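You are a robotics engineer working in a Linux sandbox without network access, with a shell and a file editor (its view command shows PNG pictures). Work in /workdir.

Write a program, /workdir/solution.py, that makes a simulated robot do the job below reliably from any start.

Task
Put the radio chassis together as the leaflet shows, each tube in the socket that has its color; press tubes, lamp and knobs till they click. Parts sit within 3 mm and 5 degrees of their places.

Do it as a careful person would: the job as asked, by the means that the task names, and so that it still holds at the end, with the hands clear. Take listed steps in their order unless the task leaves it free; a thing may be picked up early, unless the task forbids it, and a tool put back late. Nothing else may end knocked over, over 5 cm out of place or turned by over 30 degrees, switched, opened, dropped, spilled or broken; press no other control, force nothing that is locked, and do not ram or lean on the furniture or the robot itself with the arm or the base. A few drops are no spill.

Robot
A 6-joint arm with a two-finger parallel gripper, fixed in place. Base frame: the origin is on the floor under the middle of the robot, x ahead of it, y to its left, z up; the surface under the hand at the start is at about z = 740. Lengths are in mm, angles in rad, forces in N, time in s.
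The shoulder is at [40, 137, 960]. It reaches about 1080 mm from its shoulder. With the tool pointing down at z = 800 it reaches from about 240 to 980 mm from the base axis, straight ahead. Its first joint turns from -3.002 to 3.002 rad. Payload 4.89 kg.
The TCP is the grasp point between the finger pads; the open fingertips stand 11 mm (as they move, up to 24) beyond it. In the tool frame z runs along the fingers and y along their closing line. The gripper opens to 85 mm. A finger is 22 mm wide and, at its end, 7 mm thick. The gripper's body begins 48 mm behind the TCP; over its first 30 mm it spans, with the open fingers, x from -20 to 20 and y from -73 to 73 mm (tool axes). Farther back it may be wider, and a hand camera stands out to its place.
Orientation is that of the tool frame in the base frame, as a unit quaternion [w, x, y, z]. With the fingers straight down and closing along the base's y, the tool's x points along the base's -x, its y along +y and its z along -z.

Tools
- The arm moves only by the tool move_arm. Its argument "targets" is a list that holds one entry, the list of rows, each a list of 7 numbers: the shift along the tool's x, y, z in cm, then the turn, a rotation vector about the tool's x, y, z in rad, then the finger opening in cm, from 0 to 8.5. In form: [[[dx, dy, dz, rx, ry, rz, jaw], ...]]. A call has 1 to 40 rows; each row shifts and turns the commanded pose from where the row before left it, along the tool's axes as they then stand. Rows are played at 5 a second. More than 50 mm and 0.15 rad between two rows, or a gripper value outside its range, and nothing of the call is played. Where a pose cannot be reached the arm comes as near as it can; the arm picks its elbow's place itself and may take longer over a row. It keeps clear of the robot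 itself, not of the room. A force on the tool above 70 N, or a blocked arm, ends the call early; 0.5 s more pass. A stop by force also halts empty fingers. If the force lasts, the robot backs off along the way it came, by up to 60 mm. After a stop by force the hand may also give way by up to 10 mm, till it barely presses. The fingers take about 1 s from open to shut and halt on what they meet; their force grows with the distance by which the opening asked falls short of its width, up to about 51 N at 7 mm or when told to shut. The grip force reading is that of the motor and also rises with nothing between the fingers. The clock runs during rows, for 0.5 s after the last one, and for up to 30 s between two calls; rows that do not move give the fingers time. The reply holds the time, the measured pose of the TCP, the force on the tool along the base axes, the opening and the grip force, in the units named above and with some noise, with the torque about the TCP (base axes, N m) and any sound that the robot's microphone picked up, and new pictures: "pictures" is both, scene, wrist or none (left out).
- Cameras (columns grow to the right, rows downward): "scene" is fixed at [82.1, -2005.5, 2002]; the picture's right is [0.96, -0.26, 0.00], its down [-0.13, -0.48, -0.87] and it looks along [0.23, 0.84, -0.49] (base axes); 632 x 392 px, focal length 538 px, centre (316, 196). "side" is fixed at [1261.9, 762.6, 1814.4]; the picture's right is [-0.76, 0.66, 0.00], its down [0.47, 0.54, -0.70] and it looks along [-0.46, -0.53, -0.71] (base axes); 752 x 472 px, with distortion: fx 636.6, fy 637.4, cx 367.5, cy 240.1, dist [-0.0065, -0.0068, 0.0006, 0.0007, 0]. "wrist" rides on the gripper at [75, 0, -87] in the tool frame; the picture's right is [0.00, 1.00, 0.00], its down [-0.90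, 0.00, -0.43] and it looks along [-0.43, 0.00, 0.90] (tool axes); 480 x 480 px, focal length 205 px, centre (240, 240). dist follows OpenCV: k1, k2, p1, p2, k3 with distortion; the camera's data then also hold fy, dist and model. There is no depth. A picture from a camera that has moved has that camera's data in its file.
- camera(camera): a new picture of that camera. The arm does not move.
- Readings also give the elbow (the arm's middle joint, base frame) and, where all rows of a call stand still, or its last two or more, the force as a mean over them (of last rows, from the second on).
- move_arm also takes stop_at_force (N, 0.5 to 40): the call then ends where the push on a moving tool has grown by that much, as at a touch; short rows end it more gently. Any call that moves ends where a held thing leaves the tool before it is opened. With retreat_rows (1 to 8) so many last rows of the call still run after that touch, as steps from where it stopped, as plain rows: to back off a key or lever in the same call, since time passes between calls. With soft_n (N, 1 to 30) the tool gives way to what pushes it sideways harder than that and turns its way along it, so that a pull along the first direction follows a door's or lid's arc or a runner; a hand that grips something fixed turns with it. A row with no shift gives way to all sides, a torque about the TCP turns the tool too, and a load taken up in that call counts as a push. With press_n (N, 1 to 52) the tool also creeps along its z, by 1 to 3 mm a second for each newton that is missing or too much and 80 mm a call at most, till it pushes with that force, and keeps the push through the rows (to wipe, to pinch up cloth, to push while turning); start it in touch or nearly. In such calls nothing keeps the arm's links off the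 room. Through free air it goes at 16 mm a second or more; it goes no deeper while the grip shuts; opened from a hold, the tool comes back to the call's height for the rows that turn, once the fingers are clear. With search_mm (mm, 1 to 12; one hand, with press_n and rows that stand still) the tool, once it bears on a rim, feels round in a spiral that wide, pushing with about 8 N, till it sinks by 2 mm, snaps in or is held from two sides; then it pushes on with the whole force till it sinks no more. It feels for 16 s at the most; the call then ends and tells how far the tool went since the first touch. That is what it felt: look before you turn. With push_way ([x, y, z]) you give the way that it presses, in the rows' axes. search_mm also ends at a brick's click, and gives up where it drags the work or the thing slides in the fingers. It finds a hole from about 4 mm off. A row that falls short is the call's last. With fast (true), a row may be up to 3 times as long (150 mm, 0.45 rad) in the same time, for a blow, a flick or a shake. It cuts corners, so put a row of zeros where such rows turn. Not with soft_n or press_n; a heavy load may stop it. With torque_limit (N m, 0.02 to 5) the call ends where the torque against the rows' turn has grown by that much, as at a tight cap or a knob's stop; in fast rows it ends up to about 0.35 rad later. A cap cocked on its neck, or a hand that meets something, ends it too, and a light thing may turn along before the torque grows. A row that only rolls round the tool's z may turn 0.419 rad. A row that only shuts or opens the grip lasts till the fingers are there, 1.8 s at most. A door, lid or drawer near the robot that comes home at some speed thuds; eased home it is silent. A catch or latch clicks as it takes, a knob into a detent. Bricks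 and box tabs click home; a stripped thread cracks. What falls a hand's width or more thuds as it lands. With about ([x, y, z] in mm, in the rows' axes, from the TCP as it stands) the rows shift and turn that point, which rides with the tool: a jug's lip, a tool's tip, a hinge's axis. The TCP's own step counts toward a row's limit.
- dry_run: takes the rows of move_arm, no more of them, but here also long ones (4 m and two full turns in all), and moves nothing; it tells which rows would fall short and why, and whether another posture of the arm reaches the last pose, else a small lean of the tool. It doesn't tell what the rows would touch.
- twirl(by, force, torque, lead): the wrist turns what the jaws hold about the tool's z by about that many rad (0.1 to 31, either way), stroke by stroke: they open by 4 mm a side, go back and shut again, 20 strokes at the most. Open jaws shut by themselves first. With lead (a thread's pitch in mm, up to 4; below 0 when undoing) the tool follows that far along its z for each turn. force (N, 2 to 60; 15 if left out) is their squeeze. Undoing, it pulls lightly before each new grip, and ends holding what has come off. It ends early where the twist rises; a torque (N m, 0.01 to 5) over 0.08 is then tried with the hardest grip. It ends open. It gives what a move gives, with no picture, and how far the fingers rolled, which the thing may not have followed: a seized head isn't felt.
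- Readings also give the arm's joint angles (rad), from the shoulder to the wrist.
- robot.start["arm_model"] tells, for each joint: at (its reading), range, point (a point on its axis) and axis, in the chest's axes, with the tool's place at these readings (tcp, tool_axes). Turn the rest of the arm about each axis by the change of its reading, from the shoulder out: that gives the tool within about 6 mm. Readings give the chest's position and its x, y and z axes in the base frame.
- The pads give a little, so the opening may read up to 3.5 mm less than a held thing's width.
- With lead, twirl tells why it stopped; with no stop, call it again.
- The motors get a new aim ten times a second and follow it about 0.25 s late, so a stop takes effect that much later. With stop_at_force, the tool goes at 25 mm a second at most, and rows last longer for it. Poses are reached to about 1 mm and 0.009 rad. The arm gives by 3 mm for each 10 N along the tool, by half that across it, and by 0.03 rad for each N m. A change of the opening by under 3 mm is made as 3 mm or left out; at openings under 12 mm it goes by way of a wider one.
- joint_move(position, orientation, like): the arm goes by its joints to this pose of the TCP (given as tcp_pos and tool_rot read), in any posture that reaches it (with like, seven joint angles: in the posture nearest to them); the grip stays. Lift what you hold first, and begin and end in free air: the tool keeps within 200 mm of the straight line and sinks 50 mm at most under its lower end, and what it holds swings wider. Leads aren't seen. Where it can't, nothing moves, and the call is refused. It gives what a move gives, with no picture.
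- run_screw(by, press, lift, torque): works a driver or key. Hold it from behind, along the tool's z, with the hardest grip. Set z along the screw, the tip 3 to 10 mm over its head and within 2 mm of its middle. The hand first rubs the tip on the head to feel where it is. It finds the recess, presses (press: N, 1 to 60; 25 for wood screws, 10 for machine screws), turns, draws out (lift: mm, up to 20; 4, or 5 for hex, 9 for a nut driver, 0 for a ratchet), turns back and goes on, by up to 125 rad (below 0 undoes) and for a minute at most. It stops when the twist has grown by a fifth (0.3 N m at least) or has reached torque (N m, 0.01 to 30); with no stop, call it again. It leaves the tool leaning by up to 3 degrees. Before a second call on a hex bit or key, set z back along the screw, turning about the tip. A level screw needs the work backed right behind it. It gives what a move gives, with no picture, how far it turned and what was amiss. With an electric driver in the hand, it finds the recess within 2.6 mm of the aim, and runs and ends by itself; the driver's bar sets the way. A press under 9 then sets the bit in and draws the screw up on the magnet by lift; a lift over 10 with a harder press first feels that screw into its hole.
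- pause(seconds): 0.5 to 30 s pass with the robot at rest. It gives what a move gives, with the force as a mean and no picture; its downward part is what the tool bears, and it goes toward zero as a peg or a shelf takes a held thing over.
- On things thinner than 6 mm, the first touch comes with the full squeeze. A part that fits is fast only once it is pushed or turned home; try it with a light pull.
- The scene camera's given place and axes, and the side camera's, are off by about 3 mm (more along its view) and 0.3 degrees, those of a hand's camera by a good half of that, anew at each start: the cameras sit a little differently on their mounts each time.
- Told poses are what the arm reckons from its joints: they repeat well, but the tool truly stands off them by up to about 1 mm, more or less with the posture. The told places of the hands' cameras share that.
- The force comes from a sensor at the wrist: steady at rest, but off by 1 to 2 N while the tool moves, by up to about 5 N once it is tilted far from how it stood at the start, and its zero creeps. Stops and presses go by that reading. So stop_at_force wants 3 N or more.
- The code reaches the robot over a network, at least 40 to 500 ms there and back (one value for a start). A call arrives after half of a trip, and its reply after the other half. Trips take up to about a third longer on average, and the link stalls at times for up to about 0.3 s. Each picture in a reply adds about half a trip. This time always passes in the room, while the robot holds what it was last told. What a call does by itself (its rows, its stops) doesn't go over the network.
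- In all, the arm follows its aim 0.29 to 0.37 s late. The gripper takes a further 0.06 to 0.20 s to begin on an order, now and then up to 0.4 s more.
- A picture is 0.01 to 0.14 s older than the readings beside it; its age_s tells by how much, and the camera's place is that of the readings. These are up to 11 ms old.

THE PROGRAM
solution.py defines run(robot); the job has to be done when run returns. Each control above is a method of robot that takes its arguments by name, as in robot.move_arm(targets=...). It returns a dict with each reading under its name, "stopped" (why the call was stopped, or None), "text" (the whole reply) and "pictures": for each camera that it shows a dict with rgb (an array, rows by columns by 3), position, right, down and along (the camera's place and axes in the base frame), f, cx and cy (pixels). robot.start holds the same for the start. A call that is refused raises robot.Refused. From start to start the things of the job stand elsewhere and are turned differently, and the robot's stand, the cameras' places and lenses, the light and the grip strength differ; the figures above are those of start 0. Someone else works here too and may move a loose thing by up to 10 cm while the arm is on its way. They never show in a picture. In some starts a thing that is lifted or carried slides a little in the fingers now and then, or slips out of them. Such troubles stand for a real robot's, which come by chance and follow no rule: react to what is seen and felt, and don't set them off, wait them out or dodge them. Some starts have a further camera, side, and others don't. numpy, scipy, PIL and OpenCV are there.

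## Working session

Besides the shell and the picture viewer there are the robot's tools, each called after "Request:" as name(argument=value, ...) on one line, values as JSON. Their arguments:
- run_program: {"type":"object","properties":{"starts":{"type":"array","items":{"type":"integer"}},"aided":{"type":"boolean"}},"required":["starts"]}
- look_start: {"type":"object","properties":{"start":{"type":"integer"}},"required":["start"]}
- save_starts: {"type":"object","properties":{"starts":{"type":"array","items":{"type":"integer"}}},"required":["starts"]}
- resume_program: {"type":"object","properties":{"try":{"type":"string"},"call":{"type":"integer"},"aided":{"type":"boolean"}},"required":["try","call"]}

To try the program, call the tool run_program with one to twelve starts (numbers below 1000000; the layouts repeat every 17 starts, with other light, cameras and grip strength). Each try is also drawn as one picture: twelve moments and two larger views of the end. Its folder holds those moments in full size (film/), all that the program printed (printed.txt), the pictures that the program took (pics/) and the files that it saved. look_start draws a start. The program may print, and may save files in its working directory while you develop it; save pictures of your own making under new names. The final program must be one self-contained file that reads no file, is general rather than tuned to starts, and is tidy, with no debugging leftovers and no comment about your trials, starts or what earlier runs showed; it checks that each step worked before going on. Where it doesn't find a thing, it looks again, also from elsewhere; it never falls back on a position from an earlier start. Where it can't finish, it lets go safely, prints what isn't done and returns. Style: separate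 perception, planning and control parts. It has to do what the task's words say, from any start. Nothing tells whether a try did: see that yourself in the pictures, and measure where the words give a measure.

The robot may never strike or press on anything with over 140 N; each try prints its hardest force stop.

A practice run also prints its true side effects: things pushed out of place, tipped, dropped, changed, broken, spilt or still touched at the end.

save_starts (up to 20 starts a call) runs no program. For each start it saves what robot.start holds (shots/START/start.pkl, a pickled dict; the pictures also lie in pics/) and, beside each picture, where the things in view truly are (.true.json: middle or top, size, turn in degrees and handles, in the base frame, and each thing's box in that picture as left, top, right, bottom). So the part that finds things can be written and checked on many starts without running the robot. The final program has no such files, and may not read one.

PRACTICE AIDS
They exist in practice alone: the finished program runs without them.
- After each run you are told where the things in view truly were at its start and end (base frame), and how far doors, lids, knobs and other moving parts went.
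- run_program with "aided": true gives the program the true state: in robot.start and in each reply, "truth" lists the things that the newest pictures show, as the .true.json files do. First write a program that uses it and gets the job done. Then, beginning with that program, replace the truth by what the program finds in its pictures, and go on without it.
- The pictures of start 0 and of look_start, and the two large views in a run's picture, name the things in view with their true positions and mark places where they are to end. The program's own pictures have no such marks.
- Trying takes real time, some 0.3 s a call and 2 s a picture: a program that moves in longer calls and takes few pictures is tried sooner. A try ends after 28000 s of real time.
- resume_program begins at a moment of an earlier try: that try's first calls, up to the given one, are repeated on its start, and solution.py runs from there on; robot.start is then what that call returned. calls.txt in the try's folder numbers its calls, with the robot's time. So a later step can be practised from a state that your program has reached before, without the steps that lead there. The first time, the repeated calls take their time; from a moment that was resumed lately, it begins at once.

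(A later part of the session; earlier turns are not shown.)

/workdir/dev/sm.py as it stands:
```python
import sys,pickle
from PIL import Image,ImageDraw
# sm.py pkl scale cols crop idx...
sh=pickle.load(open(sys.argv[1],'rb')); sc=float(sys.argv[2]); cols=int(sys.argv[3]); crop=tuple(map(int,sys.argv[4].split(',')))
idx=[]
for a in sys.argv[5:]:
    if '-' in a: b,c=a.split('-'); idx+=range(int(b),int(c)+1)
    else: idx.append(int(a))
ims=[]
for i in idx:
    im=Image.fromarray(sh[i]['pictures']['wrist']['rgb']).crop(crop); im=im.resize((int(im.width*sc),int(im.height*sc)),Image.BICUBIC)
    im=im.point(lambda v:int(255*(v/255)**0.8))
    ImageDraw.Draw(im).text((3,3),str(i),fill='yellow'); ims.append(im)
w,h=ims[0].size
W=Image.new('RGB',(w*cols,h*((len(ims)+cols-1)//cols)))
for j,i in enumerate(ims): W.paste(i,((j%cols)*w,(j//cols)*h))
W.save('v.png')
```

View /workdir/v.png

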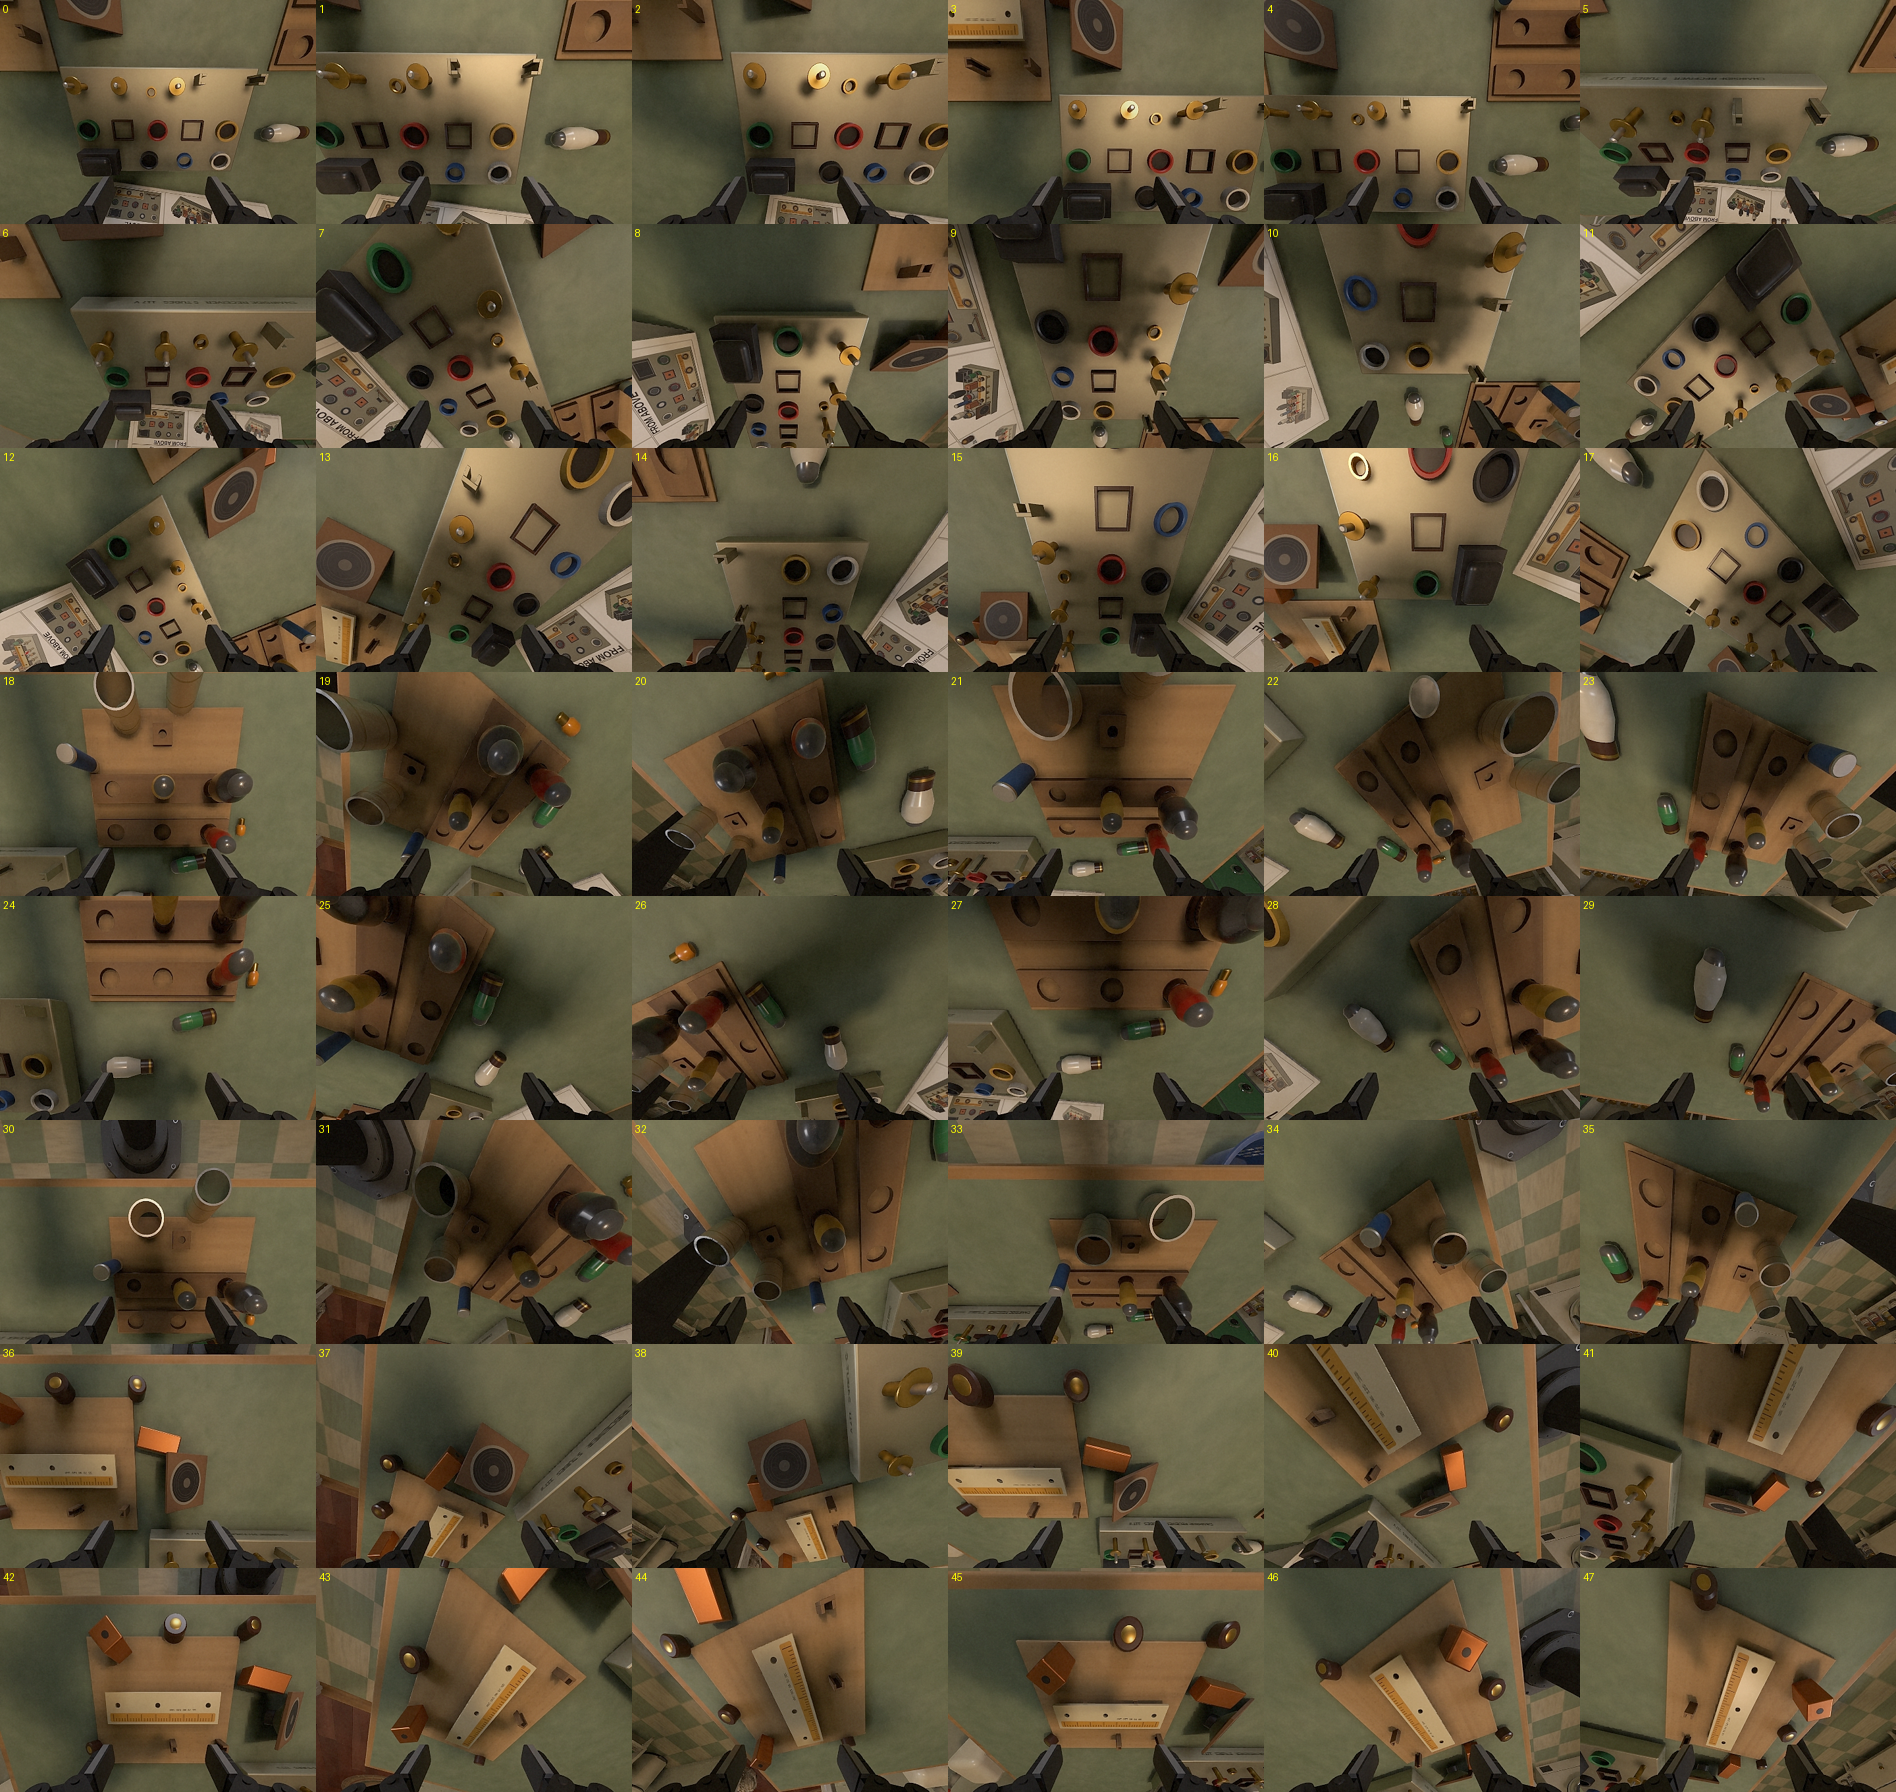

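```bash
cd /workdir; cat > dev/geo.py <<'E'
import numpy as np,pickle,cv2
from scipy.spatial.transform import Rotation as Rot
def cam(s):
    w=s['pictures']['wrist']; R=np.stack([w['right'],w['down'],w['along']],1); u,_,vt=np.linalg.svd(R)
    return dict(R=u@vt,c=np.array(w['position']),f=w['f'],rgb=w['rgb'])
def proj(c,P):
    q=(np.asarray(P)-c['c'])@c['R']; return q[...,:2]/q[...,2:]*c['f']+239.5
def ortho(c,z,x0,x1,y0,y1,res):
    X,Y=np.meshgrid(np.arange(x0,x1,res),np.arange(y0,y1,res),indexing='ij')
    uv=proj(c,np.stack([X,Y,X*0+z],-1)).astype(np.float32)
    return cv2.remap(c['rgb'],uv[...,0],uv[...,1],cv2.INTER_CUBIC)
E
python3 - <<'E'
import sys; sys.path.insert(0,'dev')
from geo import *
from PIL import Image,ImageDraw
sh=pickle.load(open('runs/005_start20/shots.pkl','rb'))
cs=[cam(s) for s in sh[:18]]
out=[]
for z in (770,776,782,788):
    a=np.median([ortho(cs[i],z,804-100,804+100,-167-160,-167+160,0.4) for i in (0,1,2,3,4,8,9,11,12,14,15,17)],0).astype(np.uint8)
    im=Image.fromarray(a).point(lambda v:int(255*(v/255)**0.7)); d=ImageDraw.Draw(im)
    for k in range(-150,151,50): d.line((400+k*2.5,0,400+k*2.5,12),fill='red'); d.text((400+k*2.5,12),str(k))
    for k in range(-75,76,25): d.line((0,250+k*2.5,12,250+k*2.5),fill='red'); d.text((12,250+k*2.5),str(k))
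    out.append(np.array(im))
Image.fromarray(np.vstack([np.hstack(out[:2]),np.hstack(out[2:])])).save('v2.png')
E
python3 dev/sm.py runs/005_start20/shots.pkl 3 1 0,70,480,290 1 6
```

```text
(no output)
```

View /workdir/v.png

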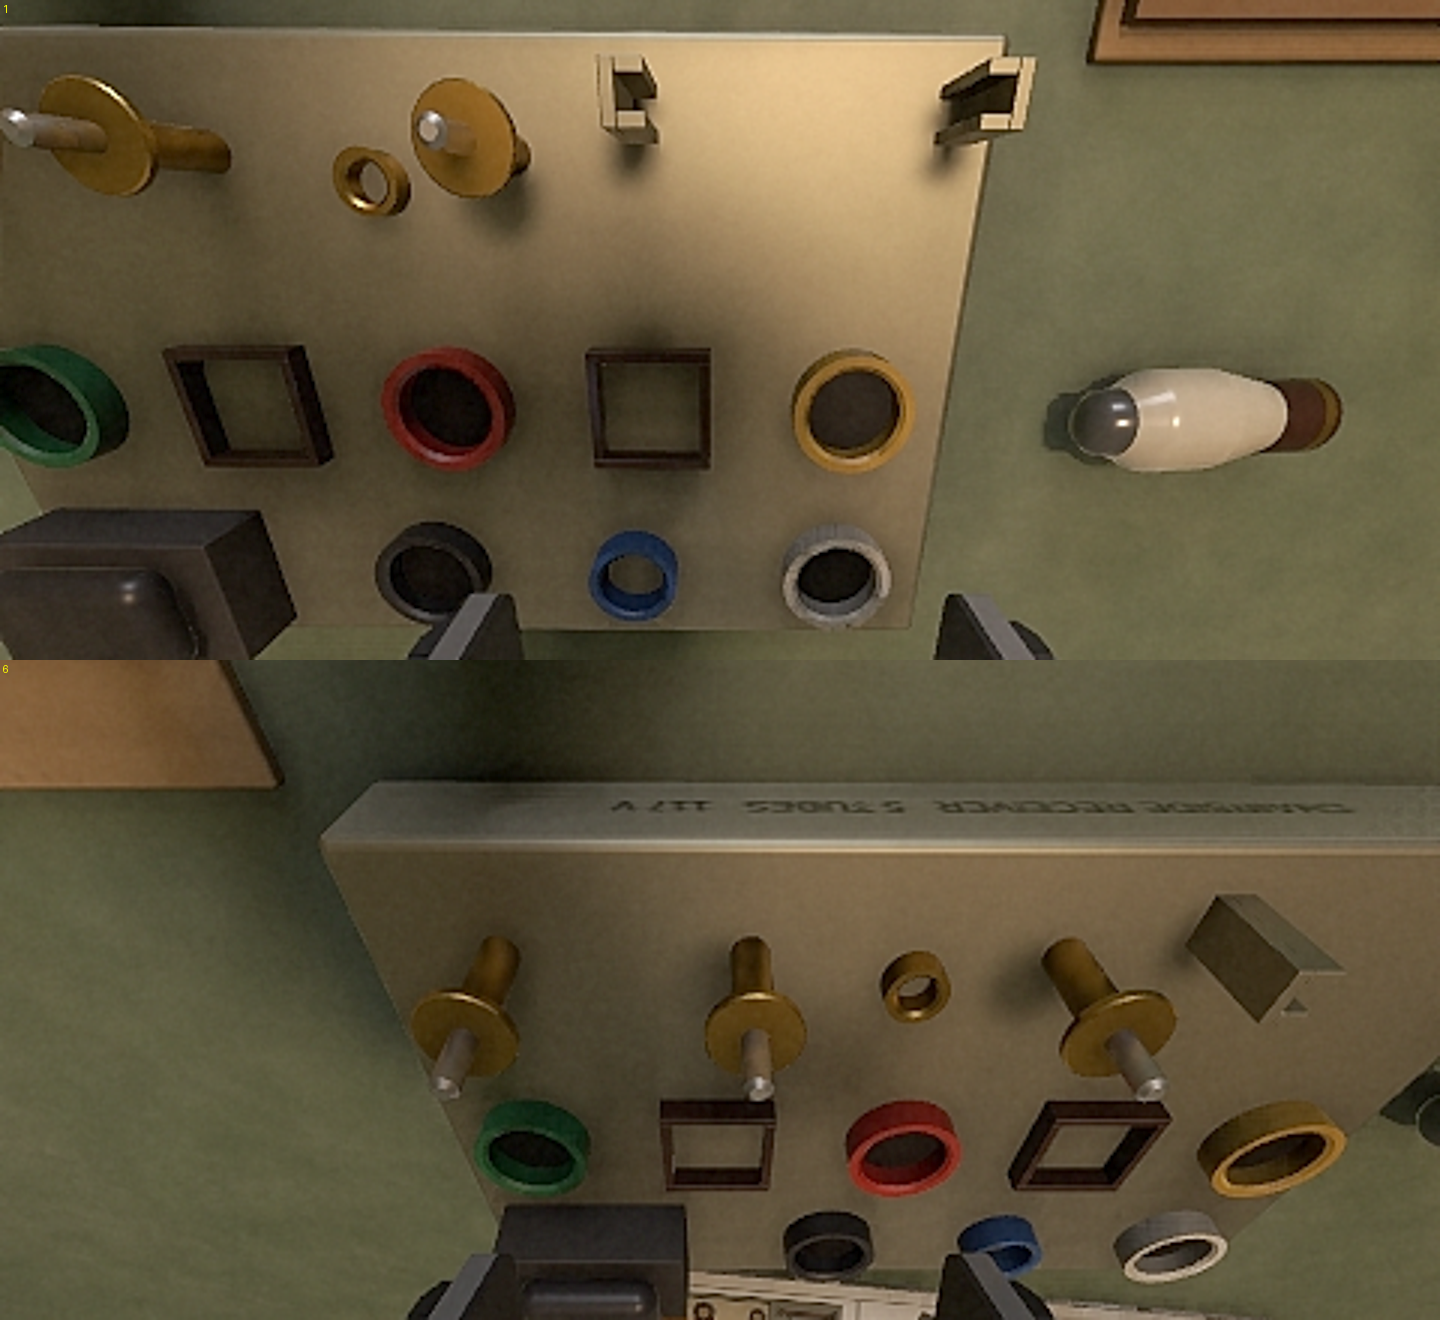

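View /workdir/v2.png

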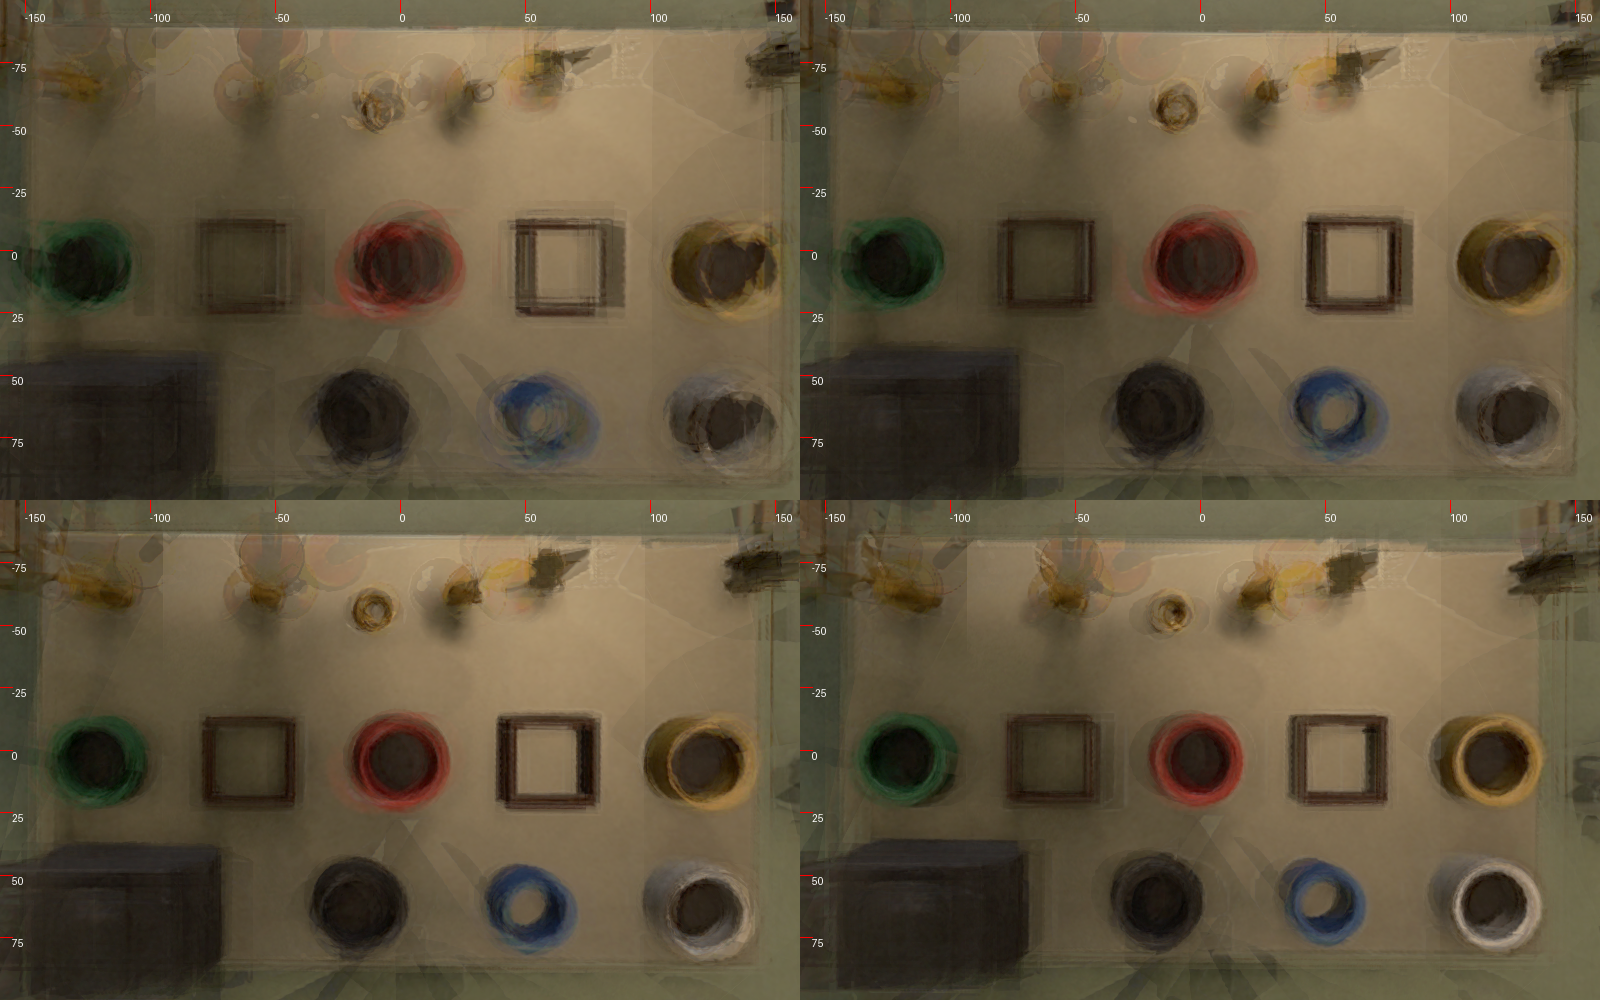

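```bash
cd /workdir; cat > dev/meas.py <<'E'
"""shape measurement by edges (development only)"""
import numpy as np,pickle,cv2
from scipy.spatial.transform import Rotation as Rot
from scipy.ndimage import map_coordinates
from PIL import Image,ImageDraw
MOUNT_R=np.array([[0,-0.9025,-0.4307],[1,0,0],[0,-0.4307,0.9025]]); 
u_,_,vt_=np.linalg.svd(MOUNT_R); MOUNT_R=u_@vt_
MOUNT_P=np.array([75,0,-87.4])
class Lathe:
    def __init__(s,prof,at=(0,0,0),hole=0,rings=None,n=24,R=np.eye(3),sil=True):
        s.z,s.r=np.array(prof,float).T; s.at=np.array(at,float); s.hole=hole; s.R=R; s.n=n; s.sil=sil
        s.rings=rings if rings is not None else [(s.z[0],s.r[0]),(s.z[-1],s.r[-1])]+([(s.z[0],hole),(s.z[-1],hole)] if hole else [])
    def sdf(s,P):
        q=(P-s.at)@s.R; r=np.hypot(q[...,0],q[...,1]); z=q[...,2]
        d=np.maximum(r-np.interp(z,s.z,s.r),np.maximum(s.z[0]-z,z-s.z[-1]))
        return np.maximum(d,s.hole-r) if s.hole else d
    def edges(s,eye):
        e=(eye-s.at)@s.R; P=[];T=[]
        a=np.arange(s.n)*2*np.pi/s.n
        for z,r in s.rings:
            P.append(np.c_[r*np.cos(a),r*np.sin(a),a*0+z]);T.append(np.c_[-np.sin(a),np.cos(a),a*0])
        if s.sil:
          for i in range(len(s.z)-1):
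            dz,dr=s.z[i+1]-s.z[i],s.r[i+1]-s.r[i]
            k=dr/max(dz,1e-6); c=(s.r[i]+k*(e[2]-s.z[i]))/np.hypot(e[0],e[1])
            t=np.array([.15,.38,.62,.85]) if len(s.z)<4 else np.array([.25,.75])
            if len(s.z)==2: t=np.linspace(.1,.9,8)
            for sg in(1,-1):
                ph=np.arctan2(e[1],e[0])+sg*(np.arccos(c) if abs(c)<1 else np.nan)
                r=s.r[i]+dr*t
                P.append(np.c_[r*np.cos(ph),r*np.sin(ph),s.z[i]+dz*t]);T.append(np.tile([dr*np.cos(ph),dr*np.sin(ph),dz],(len(t),1))/np.hypot(dr,dz))
        if not P: return np.zeros((0,3)),np.zeros((0,3))
        return np.vstack(P)@s.R.T+s.at,np.vstack(T)@s.R.T
class Box:
    def __init__(s,lo,hi,at=(0,0,0),R=np.eye(3),n=5,hole=None):
        s.lo,s.hi,s.at,s.R,s.n=np.array(lo,float),np.array(hi,float),np.array(at,float),R,n; s.hole=hole
    def sdf(s,P):
        q=(P-s.at)@s.R; d=np.maximum(s.lo-q,q-s.hi).max(-1)
        if s.hole is not None: d=np.maximum(d,-s.hole.sdf(P)-0.0)
        return d
    def edges(s,eye):
        P=[];T=[];t=(np.arange(s.n)+.5)/max(s.n,1)
        for ax in range(3):
            b,c=(ax+1)%3,(ax+2)%3
            for u in(s.lo[b],s.hi[b]):
                for v in(s.lo[c],s.hi[c]):
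                    p=np.zeros((s.n,3));p[:,ax]=s.lo[ax]+t*(s.hi[ax]-s.lo[ax]);p[:,b]=u;p[:,c]=v
                    P.append(p);T.append(np.tile(np.eye(3)[ax],(s.n,1)))
        return np.vstack(P)@s.R.T+s.at,np.vstack(T)@s.R.T
def view(s):
    w=s['pictures']['wrist']; R=np.stack([w['right'],w['down'],w['along']],1); u,_,vt=np.linalg.svd(R); R=u@vt
    im=np.sqrt(cv2.GaussianBlur(w['rgb'].astype(np.float32),(0,0),0.6)/255+0.02)
    Rt=R@MOUNT_R.T
    return dict(R=R,c=np.array(w['position']),f=w['f'],rgb=w['rgb'],im=im,Rt=Rt,tcp=np.array(s['tcp_pos']),jaw=s['gripper_width'])
USE_TCP=[False]
def camera(v,cal):
    c=v['tcp']+v['Rt']@MOUNT_P if USE_TCP[0] else v['c']
    return c+v['Rt']@cal[:3], v['R']@Rot.from_rotvec(cal[3:6]/1000).as_matrix()
def proj(v,cal,P):
    c,R=camera(v,cal); q=(P-c)@R
    return q[...,:2]/np.maximum(q[...,2:],1)*v['f']+239.5
def hidden(prims,P,eye):
    d=eye-P; d/=np.linalg.norm(d,axis=1,keepdims=True)
    t=np.r_[np.arange(.7,12,.7),np.arange(12,110,2.)]
    Q=P[:,None]+d[:,None]*t[:,None]
    h=np.zeros(len(P),bool)
    for p in prims: h|=(p.sdf(Q)<-0.12).any(1)
    return h
def grip_mask(uv):
    u=np.abs(uv[:,0]-239.5); v=uv[:,1]
    return (v>345)|((v>262)&(u>62)&(u<98+(v-262)*1.6))
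def search(im,uv,n,L):
    t=np.arange(-L-1,L+1.01,0.25)
    tg=np.c_[-n[:,1],n[:,0]]
    prof=0
    for k in(-1,0,1):
        q=(uv[:,None]+n[:,None]*t[:,None]+k*tg[:,None]).astype(np.float32)
        prof=prof+cv2.remap(im,q[...,0],q[...,1],cv2.INTER_CUBIC)/3
    g=np.linalg.norm(prof[:,4:]-prof[:,:-4],axis=2); tt=t[2:-2]
    pk=(g[:,1:-1]>=g[:,:-2])&(g[:,1:-1]>g[:,2:])
    sc=pk*g[:,1:-1]*np.exp(-.5*(tt[1:-1]/(0.6*L))**2)
    j=sc.argmax(1)+1; i=np.arange(len(j))
    a,b,c=g[i,j-1],g[i,j],g[i,j+1]
    off=tt[j]+0.25*np.clip(0.5*(a-c)/np.minimum(a-2*b+c,-1e-9),-1,1)
    return off,b*(sc.max(1)>0)
def all_edges(prims,eye):
    E=[p.edges(eye) for p in prims]; return np.vstack([e[0] for e in E]),np.vstack([e[1] for e in E])
def fit(build,par,free,views,Ls,sig=None,occl=None,verbose=True,gmin=0.025,mask=grip_mask):
    """par: dict of floats incl. c0..c5; build(par)->prims (world)"""
    par=dict(par); p0=dict(par); cal=lambda p:np.array([p['c%d'%i] for i in range(6)])
    for L in Ls:
        prims=build(par); alt=[]
        for k in free:
            q=dict(par); q[k]+=0.02; alt.append((build(q),cal(q)))
        J=[];r=[];w=[]
        for v in views:
            eye=camera(v,cal(par))[0]; P,T=all_edges(prims,eye)
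            uv=proj(v,cal(par),P); t=proj(v,cal(par),P+T*.5)-uv; ln=np.linalg.norm(t,axis=1)
            ok=np.isfinite(uv).all(1); ok&=(np.nan_to_num(uv)>6).all(1)&(np.nan_to_num(uv)<473).all(1)&(ln>0.1)
            ok[ok]&=~mask(uv[ok])
            ok[ok]&=~hidden(prims+(occl or []),P[ok],eye)
            if not ok.any(): v['dbg']=(np.zeros((0,2)),)*2+(np.zeros(0),); continue
            n=np.c_[-t[ok,1],t[ok,0]]/ln[ok,None]
            off,g=search(v['im'],uv[ok],n,L)
            Jv=np.stack([((proj(v,c,all_edges(pr,camera(v,c)[0])[0][ok])-uv[ok])*n).sum(1)/0.02 for pr,c in alt],1)
            good=(g>gmin)&np.isfinite(Jv).all(1)&(np.abs(np.nan_to_num(Jv)).max(1)<20)
            J.append(Jv[good]);r.append(off[good]);w.append(np.minimum(g[good]/0.08,1))
            v['dbg']=(uv[ok],uv[ok]+n*off[:,None],good)
        J=np.vstack(J);r=np.concatenate(r);w=np.concatenate(w); x=np.zeros(len(free))
        pri=np.array([1/(sig or {}).get(k,3.)**2 for k in free]); d0=np.array([p0[k]-par[k] for k in free])
        for it in range(8):
            e=r-J@x; ww=w/(1+(e/max(0.35,L*0.2))**2)**2
            H=J.T@(J*ww[:,None])+np.diag(pri); x=np.linalg.solve(H,J.T@(ww*r)+pri*d0)
        for k,d in zip(free,x): par[k]+=d
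        if verbose: print('L',L,'n',len(r),'med',np.median(np.abs(e)).round(3),'inl',(np.abs(e)<.5).mean().round(3))
    sd=np.sqrt(np.diag(np.linalg.inv(H)))*0.4
    if verbose: print(' '.join(f'{k}={par[k]:.2f}({s:.2f})' for k,s in zip(free,sd)))
    return par
def draw(v,sc=3,crop=None):
    im=Image.fromarray(v['rgb']).point(lambda x:int(255*(x/255)**0.75)).resize((480*sc,480*sc),Image.BICUBIC); d=ImageDraw.Draw(im)
    for a,b,g in zip(*v['dbg']):
        a=(a+.5)*sc;b=(b+.5)*sc
        if g: d.line((*a,*b),fill='red')
        d.rectangle((a[0]-.5,a[1]-.5,a[0]+.5,a[1]+.5),fill='cyan' if g else 'magenta')
    return im.crop([c*sc for c in crop]) if crop is not None else im
def rz(a): return Rot.from_rotvec([0,0,a]).as_matrix()
def place(prims,R,p):
    for q in prims:
        q.at=R@q.at+p; q.R=R@q.R
        if isinstance(q,Box) and q.hole is not None: place([q.hole],R,p)
    return prims
E
cat > dev/m_chassis.py <<'E'
import sys; sys.path.insert(0,'dev')
from meas import *
import json
sh=pickle.load(open('runs/005_start20/shots.pkl','rb'))
V=[view(s) for s in sh[:18]]
par=dict(x=804,y=-167,yaw=0,z=740,top=36,hx=90,hy=150,c0=0,c1=0,c2=0,c3=0,c4=0,c5=0,
 gx=5,gy=-124,rx=5,ry=0,ox=5,oy=124,kx=64,ky=-16,bx=64,by=54,wx=64,wy=124,ro=18.5,ri=14,rh=12,bo=15.5,bi=11.5,bh=12,
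 f1x=5,f1y=-62,f2x=5,f2y=62,fo=18.5,fi=15,fh=10,lx=-56,ly=-10,lo=8.5,li=5,lh=8,
 s1x=-64,s1y=-116,s2x=-64,s2y=-54,s3x=-64,s3y=24,pr=5,dr=11,d0=31,d1=33,sr=3,sh=54,
 ux=-73,uo=8,ui=3,uh=32,u1=53,u2=63,u3=135,u4=145,uw=3.5,tx0=42,tx1=86,ty0=-138,ty1=-74,th=40)
def build(p):
    T=p['top']; o=[Box((-p['hx'],-p['hy'],0),(p['hx'],p['hy'],T),n=16)]
    for k in 'grokw': o.append(Lathe([(0,p['ro']),(p['rh'],p['ro'])],(p[k+'x'],p[k+'y'],T),hole=p['ri']))
    o.append(Lathe([(0,p['bo']),(p['bh'],p['bo'])],(p['bx'],p['by'],T),hole=p['bi']))
    o.append(Lathe([(0,p['lo']),(p['lh'],p['lo'])],(p['lx'],p['ly'],T),hole=p['li']))
    for k in('f1','f2'):
        at=(p[k+'x'],p[k+'y'],T); a,b=p['fo'],p['fi']
        o+=[Box((-a,-a,0),(a,a,p['fh']),at,hole=Box((-b,-b,-5),(b,b,50),at))]
        inner=Box((-b,-b,0),(b,b,p['fh']),at); inner.sdf=lambda P:P[...,0]*0+9; o.append(inner)
    for k in('s1','s2','s3'):
        at=(p[k+'x'],p[k+'y'],T)
        o+=[Lathe([(0,p['pr']),(p['d0'],p['pr'])],at,rings=[(0,p['pr'])],n=12),Lathe([(p['d0'],p['dr']),(p['d1'],p['dr'])],at,sil=False),Lathe([(p['d1'],p['sr']),(p['sh'],p['sr'])],at,rings=[(p['sh'],p['sr'])],n=10)]
    for a,b,s in((p['u1'],p['u2'],1),(p['u3'],p['u4'],-1)):
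        at=(p['ux'],0,T); h=(a+p['uw'],b+5) if s>0 else (a-5,b-p['uw'])
        o+=[Box((-p['uo'],a,0),(p['uo'],b,p['uh']),at,n=4,hole=Box((-p['ui'],h[0],-5),(p['ui'],h[1],60),at))]
        inner=Box((-p['ui'],max(a,h[0]),0),(p['ui'],min(b,h[1]),p['uh']),at,n=3); inner.sdf=lambda P:P[...,0]*0+9; o.append(inner)
    o.append(Box((p['tx0'],p['ty0'],0),(p['tx1'],p['ty1'],p['th']),(0,0,T)))
    return place(o,rz(p['yaw']/100),np.array([p['x'],p['y'],p['z']]))
if __name__=='__main__':
    C=['c%d'%i for i in range(6)]
    par=fit(build,par,['x','y','yaw','top']+C,V,[5,4,3,2])
    free=[k for k in par if k not in('z',)]
    par=fit(build,par,free,V,[4,3,3,2,2,1.5,1.5])
    json.dump(par,open('dev/chassis.json','w'))
    a,b=draw(V[1],3,(0,70,480,290)),draw(V[6],3,(0,70,480,290))
    Image.fromarray(np.vstack([a,b])).save('v.png')
E
time python3 dev/m_chassis.py
```

```text
L 5 n 15928 med 1.487 inl 0.186
L 4 n 16103 med 1.212 inl 0.222
L 3 n 15884 med 0.993 inl 0.27
L 2 n 15157 med 0.79 inl 0.332
x=803.88(0.01) y=-167.51(0.01) yaw=-0.32(0.01) top=37.37(0.05) c0=1.55(0.04) c1=-1.62(0.04) c2=-3.73(0.06) c3=0.53(0.21) c4=0.45(0.18) c5=0.45(0.14)
L 4 n 16678 med 0.504 inl 0.498
L 3 n 17101 med 0.34 inl 0.602
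L 3 n 16943 med 0.331 inl 0.611
L 2 n 16481 med 0.283 inl 0.669
L 2 n 16456 med 0.278 inl 0.671
L 1.5 n 16152 med 0.259 inl 0.706
L 1.5 n 16147 med 0.259 inl 0.707
x=804.34(0.04) y=-167.89(0.03) yaw=-0.76(0.03) top=40.40(0.04) hx=88.76(0.04) hy=148.40(0.04) c0=0.43(0.03) c1=-1.75(0.03) c2=-4.65(0.04) c3=4.28(0.16) c4=-1.35(0.12) c5=0.45(0.09) gx=4.27(0.06) gy=-121.07(0.04) rx=4.15(0.04) ry=-1.01(0.04) ox=4.34(0.06) oy=123.21(0.06) kx=62.18(0.05) ky=-16.93(0.04) bx=62.11(0.05) by=51.10(0.04) wx=62.64(0.07) wy=123.09(0.06) ro=17.51(0.01) ri=13.85(0.02) rh=10.31(0.04) bo=14.46(0.02) bi=10.85(0.03) bh=11.10(0.06) f1x=4.20(0.05) f1y=-61.07(0.04) f2x=4.03(0.05) f2y=61.85(0.05) fo=17.71(0.02) fi=14.89(0.02) fh=8.08(0.04) lx=-55.96(0.04) ly=-11.04(0.04) lo=7.99(0.02) li=4.91(0.02) lh=7.25(0.06) s1x=-62.81(0.06) s1y=-115.00(0.05) s2x=-62.91(0.05) s2y=-53.07(0.04) s3x=-62.97(0.04) s3y=24.97(0.04) pr=4.78(0.02) dr=10.97(0.01) d0=31.20(0.06) d1=33.12(0.05) sr=2.94(0.01) sh=52.25(0.10) ux=-72.12(0.05) uo=6.30(0.02) ui=3.39(0.03) uh=31.47(0.05) u1=54.05(0.05) u2=63.22(0.06) u3=134.71(0.06) u4=143.88(0.06) uw=3.14(0.05) tx0=40.54(0.07) tx1=83.77(0.15) ty0=-138.09(0.16) ty1=-73.13(0.06) th=38.69(0.16)
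real	0m36.074s
user	0m36.459s
sys	0m0.696s
```

View /workdir/v.png

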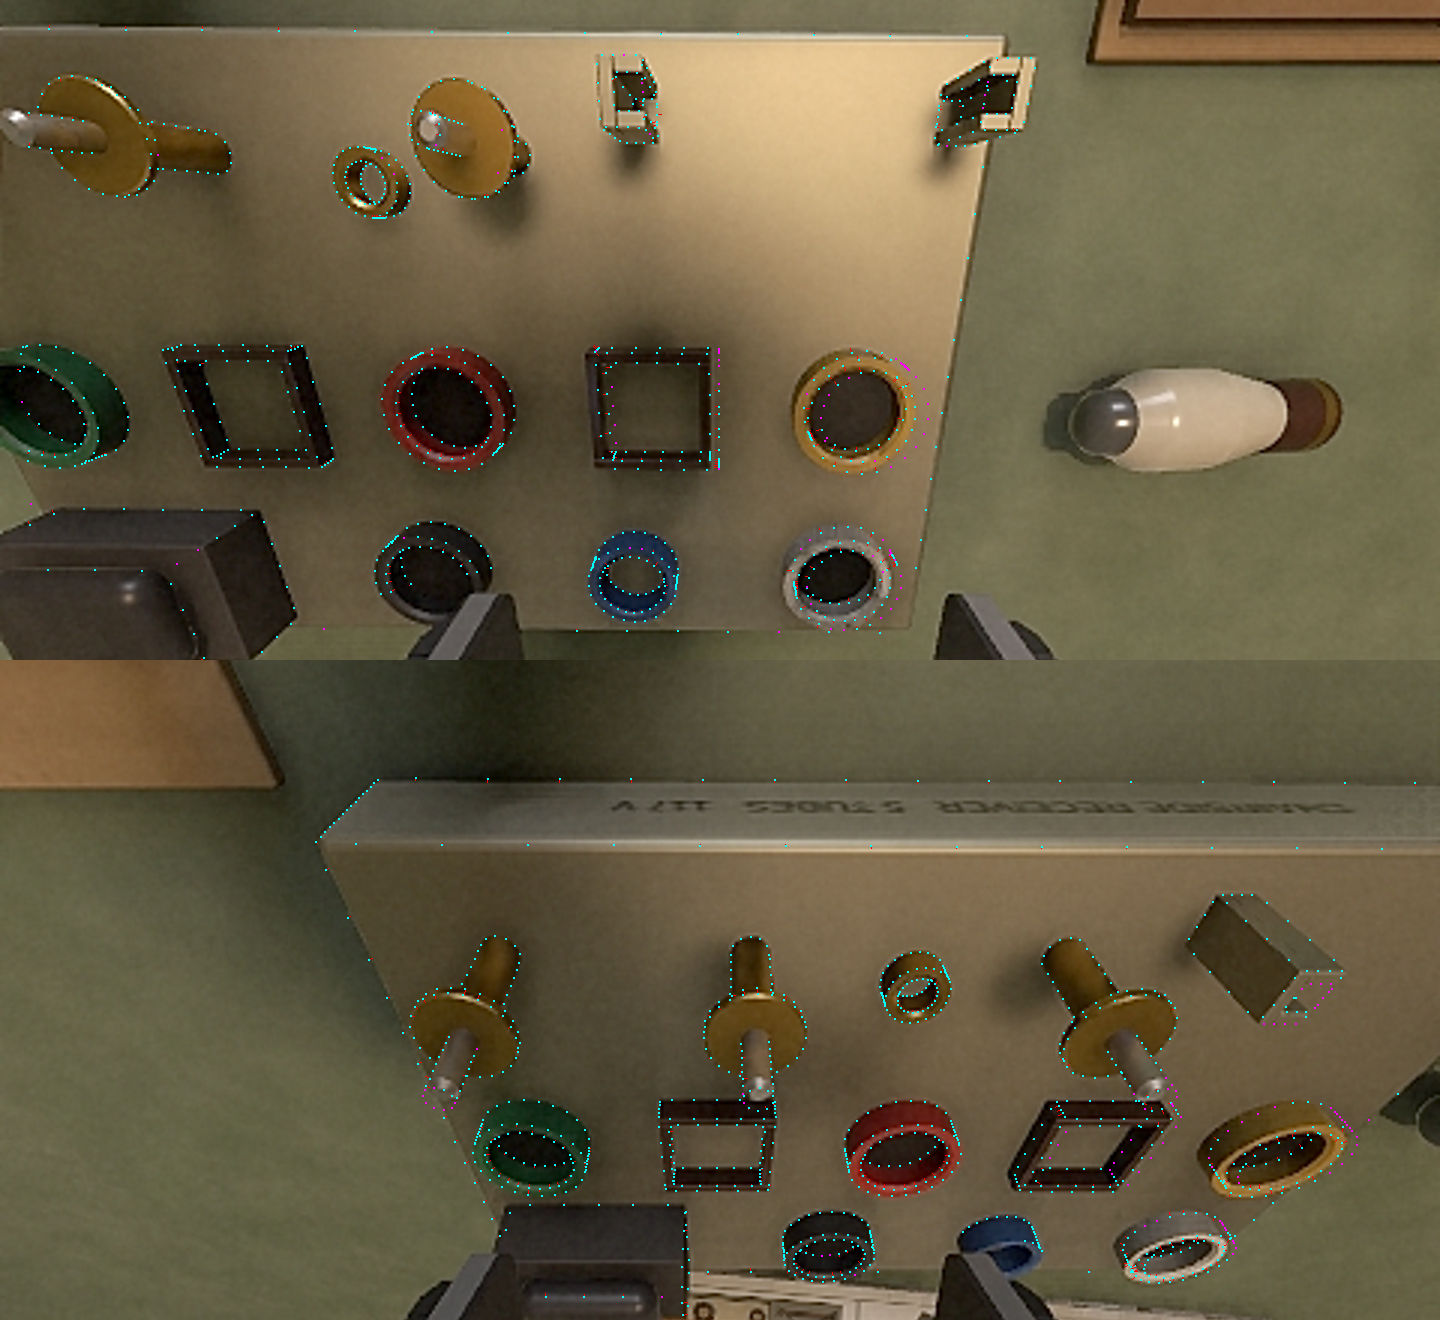

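```bash
cd /workdir; cat > dev/m2.py <<'E'
import sys; sys.path.insert(0,'dev')
from m_chassis import *
par=json.load(open('dev/chassis.json'))
par.update(y=-168.9,gy=-120,ry=0,oy=120,wy=120,f1y=-60,f2y=60,ky=-16,by=52,ly=-10,s1y=-114,s2y=-52,s3y=26,u1=55,u2=64,u3=133,u4=142,sh=50,hx=90,hy=150,ty0=-137,ty1=-72,top=40)
for tcp in (False,True):
    USE_TCP[0]=tcp
    free=[k for k in par if k not in('top','ry','rx','gx')]
    par['rx']=par['gx']=4
    par=fit(build,par,free,V,[3,2,1.5,1.5])
    if not tcp: json.dump(par,open('dev/chassis2.json','w'))
a,b=draw(V[1],3,(0,70,480,290)),draw(V[6],3,(0,70,480,290))
Image.fromarray(np.vstack([a,b])).save('v.png')
E
python3 dev/m2.py
```

```text
L 3 n 17152 med 0.279 inl 0.689
L 2 n 16954 med 0.245 inl 0.739
L 1.5 n 16778 med 0.233 inl 0.764
L 1.5 n 16750 med 0.23 inl 0.765
x=804.50(0.02) y=-168.91(0.02) yaw=-0.70(0.02) z=740.52(0.04) hx=88.72(0.03) hy=149.39(0.05) c0=0.37(0.03) c1=-1.72(0.02) c2=-4.74(0.04) c3=4.64(0.15) c4=-1.49(0.11) c5=0.44(0.09) gy=-120.06(0.03) ox=3.90(0.04) oy=120.11(0.03) kx=62.00(0.03) ky=-15.95(0.03) bx=61.98(0.03) by=52.07(0.03) wx=61.95(0.04) wy=120.09(0.03) ro=17.55(0.01) ri=13.76(0.02) rh=10.23(0.03) bo=14.46(0.02) bi=10.84(0.03) bh=11.03(0.06) f1x=3.98(0.03) f1y=-60.06(0.03) f2x=3.88(0.03) f2y=60.06(0.03) fo=17.69(0.01) fi=14.87(0.02) fh=8.01(0.04) lx=-56.14(0.02) ly=-9.98(0.03) lo=8.00(0.02) li=4.89(0.02) lh=7.15(0.06) s1x=-63.05(0.03) s1y=-113.95(0.03) s2x=-63.10(0.02) s2y=-52.02(0.03) s3x=-63.11(0.02) s3y=26.02(0.03) pr=4.78(0.02) dr=10.98(0.01) d0=31.14(0.06) d1=33.06(0.04) sr=2.97(0.01) sh=49.25(0.05) ux=-72.24(0.03) uo=6.31(0.02) ui=3.40(0.03) uh=31.43(0.05) u1=55.11(0.04) u2=64.29(0.05) u3=132.88(0.09) u4=141.96(0.08) uw=3.20(0.06) tx0=40.29(0.05) tx1=83.50(0.14) ty0=-137.14(0.15) ty1=-72.14(0.05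) th=38.61(0.17)
L 3 n 17174 med 0.285 inl 0.685
L 2 n 17027 med 0.249 inl 0.737
L 1.5 n 16831 med 0.234 inl 0.76
L 1.5 n 16820 med 0.232 inl 0.761
x=804.14(0.02) y=-169.48(0.02) yaw=-0.61(0.02) z=740.37(0.04) hx=88.61(0.03) hy=149.24(0.05) c0=0.48(0.03) c1=-1.69(0.02) c2=-4.43(0.04) c3=4.45(0.15) c4=-1.28(0.11) c5=-0.16(0.09) gy=-119.97(0.03) ox=3.95(0.04) oy=120.07(0.03) kx=61.96(0.03) ky=-15.90(0.03) bx=61.96(0.03) by=52.09(0.03) wx=61.93(0.04) wy=120.03(0.03) ro=17.54(0.01) ri=13.77(0.02) rh=10.29(0.03) bo=14.45(0.02) bi=10.75(0.03) bh=10.99(0.06) f1x=4.02(0.03) f1y=-59.98(0.03) f2x=3.89(0.03) f2y=60.13(0.03) fo=17.67(0.01) fi=14.86(0.02) fh=8.02(0.04) lx=-56.07(0.02) ly=-9.90(0.03) lo=7.99(0.02) li=4.83(0.02) lh=6.96(0.06) s1x=-63.05(0.03) s1y=-113.85(0.03) s2x=-63.01(0.02) s2y=-51.94(0.03) s3x=-62.99(0.02) s3y=26.06(0.03) pr=4.77(0.02) dr=11.01(0.01) d0=31.24(0.06) d1=33.06(0.04) sr=2.95(0.01) sh=49.20(0.05) ux=-72.13(0.03) uo=6.29(0.02) ui=3.43(0.03) uh=31.39(0.05) u1=55.10(0.04) u2=64.25(0.04) u3=134.25(0.09) u4=141.92(0.08) uw=3.16(0.06) tx0=40.29(0.05) tx1=83.49(0.15) ty0=-136.90(0.15) ty1=-72.12(0.05) th=38.31(0.18)
```

```bash
cd /workdir; cat > dev/crops.py <<'E'
import sys; sys.path.insert(0,'dev')
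from meas import *
def crops(V,cal,P,size,n,out=200):
    """undistorted crops looking straight at P"""
    res=[]
    for i,v in enumerate(V):
        uv=proj(v,cal,np.array([P],float)); c,R=camera(v,cal)
        if (uv<30).any() or (uv>450).any() or grip_mask(uv+[0,20])[0]: continue
        d=np.array(P)-c; D=np.linalg.norm(d); d/=D
        r=np.cross(d,[0,0,1.]); r/=np.linalg.norm(r); dn=np.cross(d,r)
        g=(np.arange(out)-out/2)/out*size
        Q=P+g[None,:,None]*r+g[:,None,None]*dn
        m=proj(v,cal,Q).astype(np.float32)
        im=Image.fromarray(cv2.remap(v['rgb'],m[...,0],m[...,1],cv2.INTER_CUBIC)).point(lambda x:int(255*(x/255)**0.7))
        ImageDraw.Draw(im).text((2,2),f'{i} {D:.0f}',fill='yellow')
        res.append((D*(1+0.5*abs(d[2])),np.array(im)))
    res.sort(key=lambda a:a[0]); res=[r[1] for r in res[:n]]
    while len(res)<n: res.append(np.zeros((out,out,3),np.uint8))
    return np.hstack(res)
if __name__=='__main__':
    sh=pickle.load(open('runs/005_start20/shots.pkl','rb')); V=[view(s) for s in sh[:48]]
    cal=np.array([.37,-1.72,-4.74,4.64,-1.49,.44])
    L=[((820,76,758),110),((744,182,753),90),((678,269,747),45),((615,212,791),120),((615,134,785),110),((580,27,779),90),((517,83,775),90),((625,-267,757),120)]
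    Image.fromarray(np.vstack([crops(V,cal,np.array(p,float),s,7,230) for p,s in L])).save('v.png')
    L=[((680,-575,754),50),((498,-440,753),50),((498,-333,752),50),((568,-303,754),80),((610,-456,760),200),((804-72,-169+138,795),50),((804-72,-169+60,795),50)]
    Image.fromarray(np.vstack([crops(V,cal,np.array(p,float),s,7,230) for p,s in L])).save('v2.png')
E
python3 dev/crops.py
```

```text
(no output)
```

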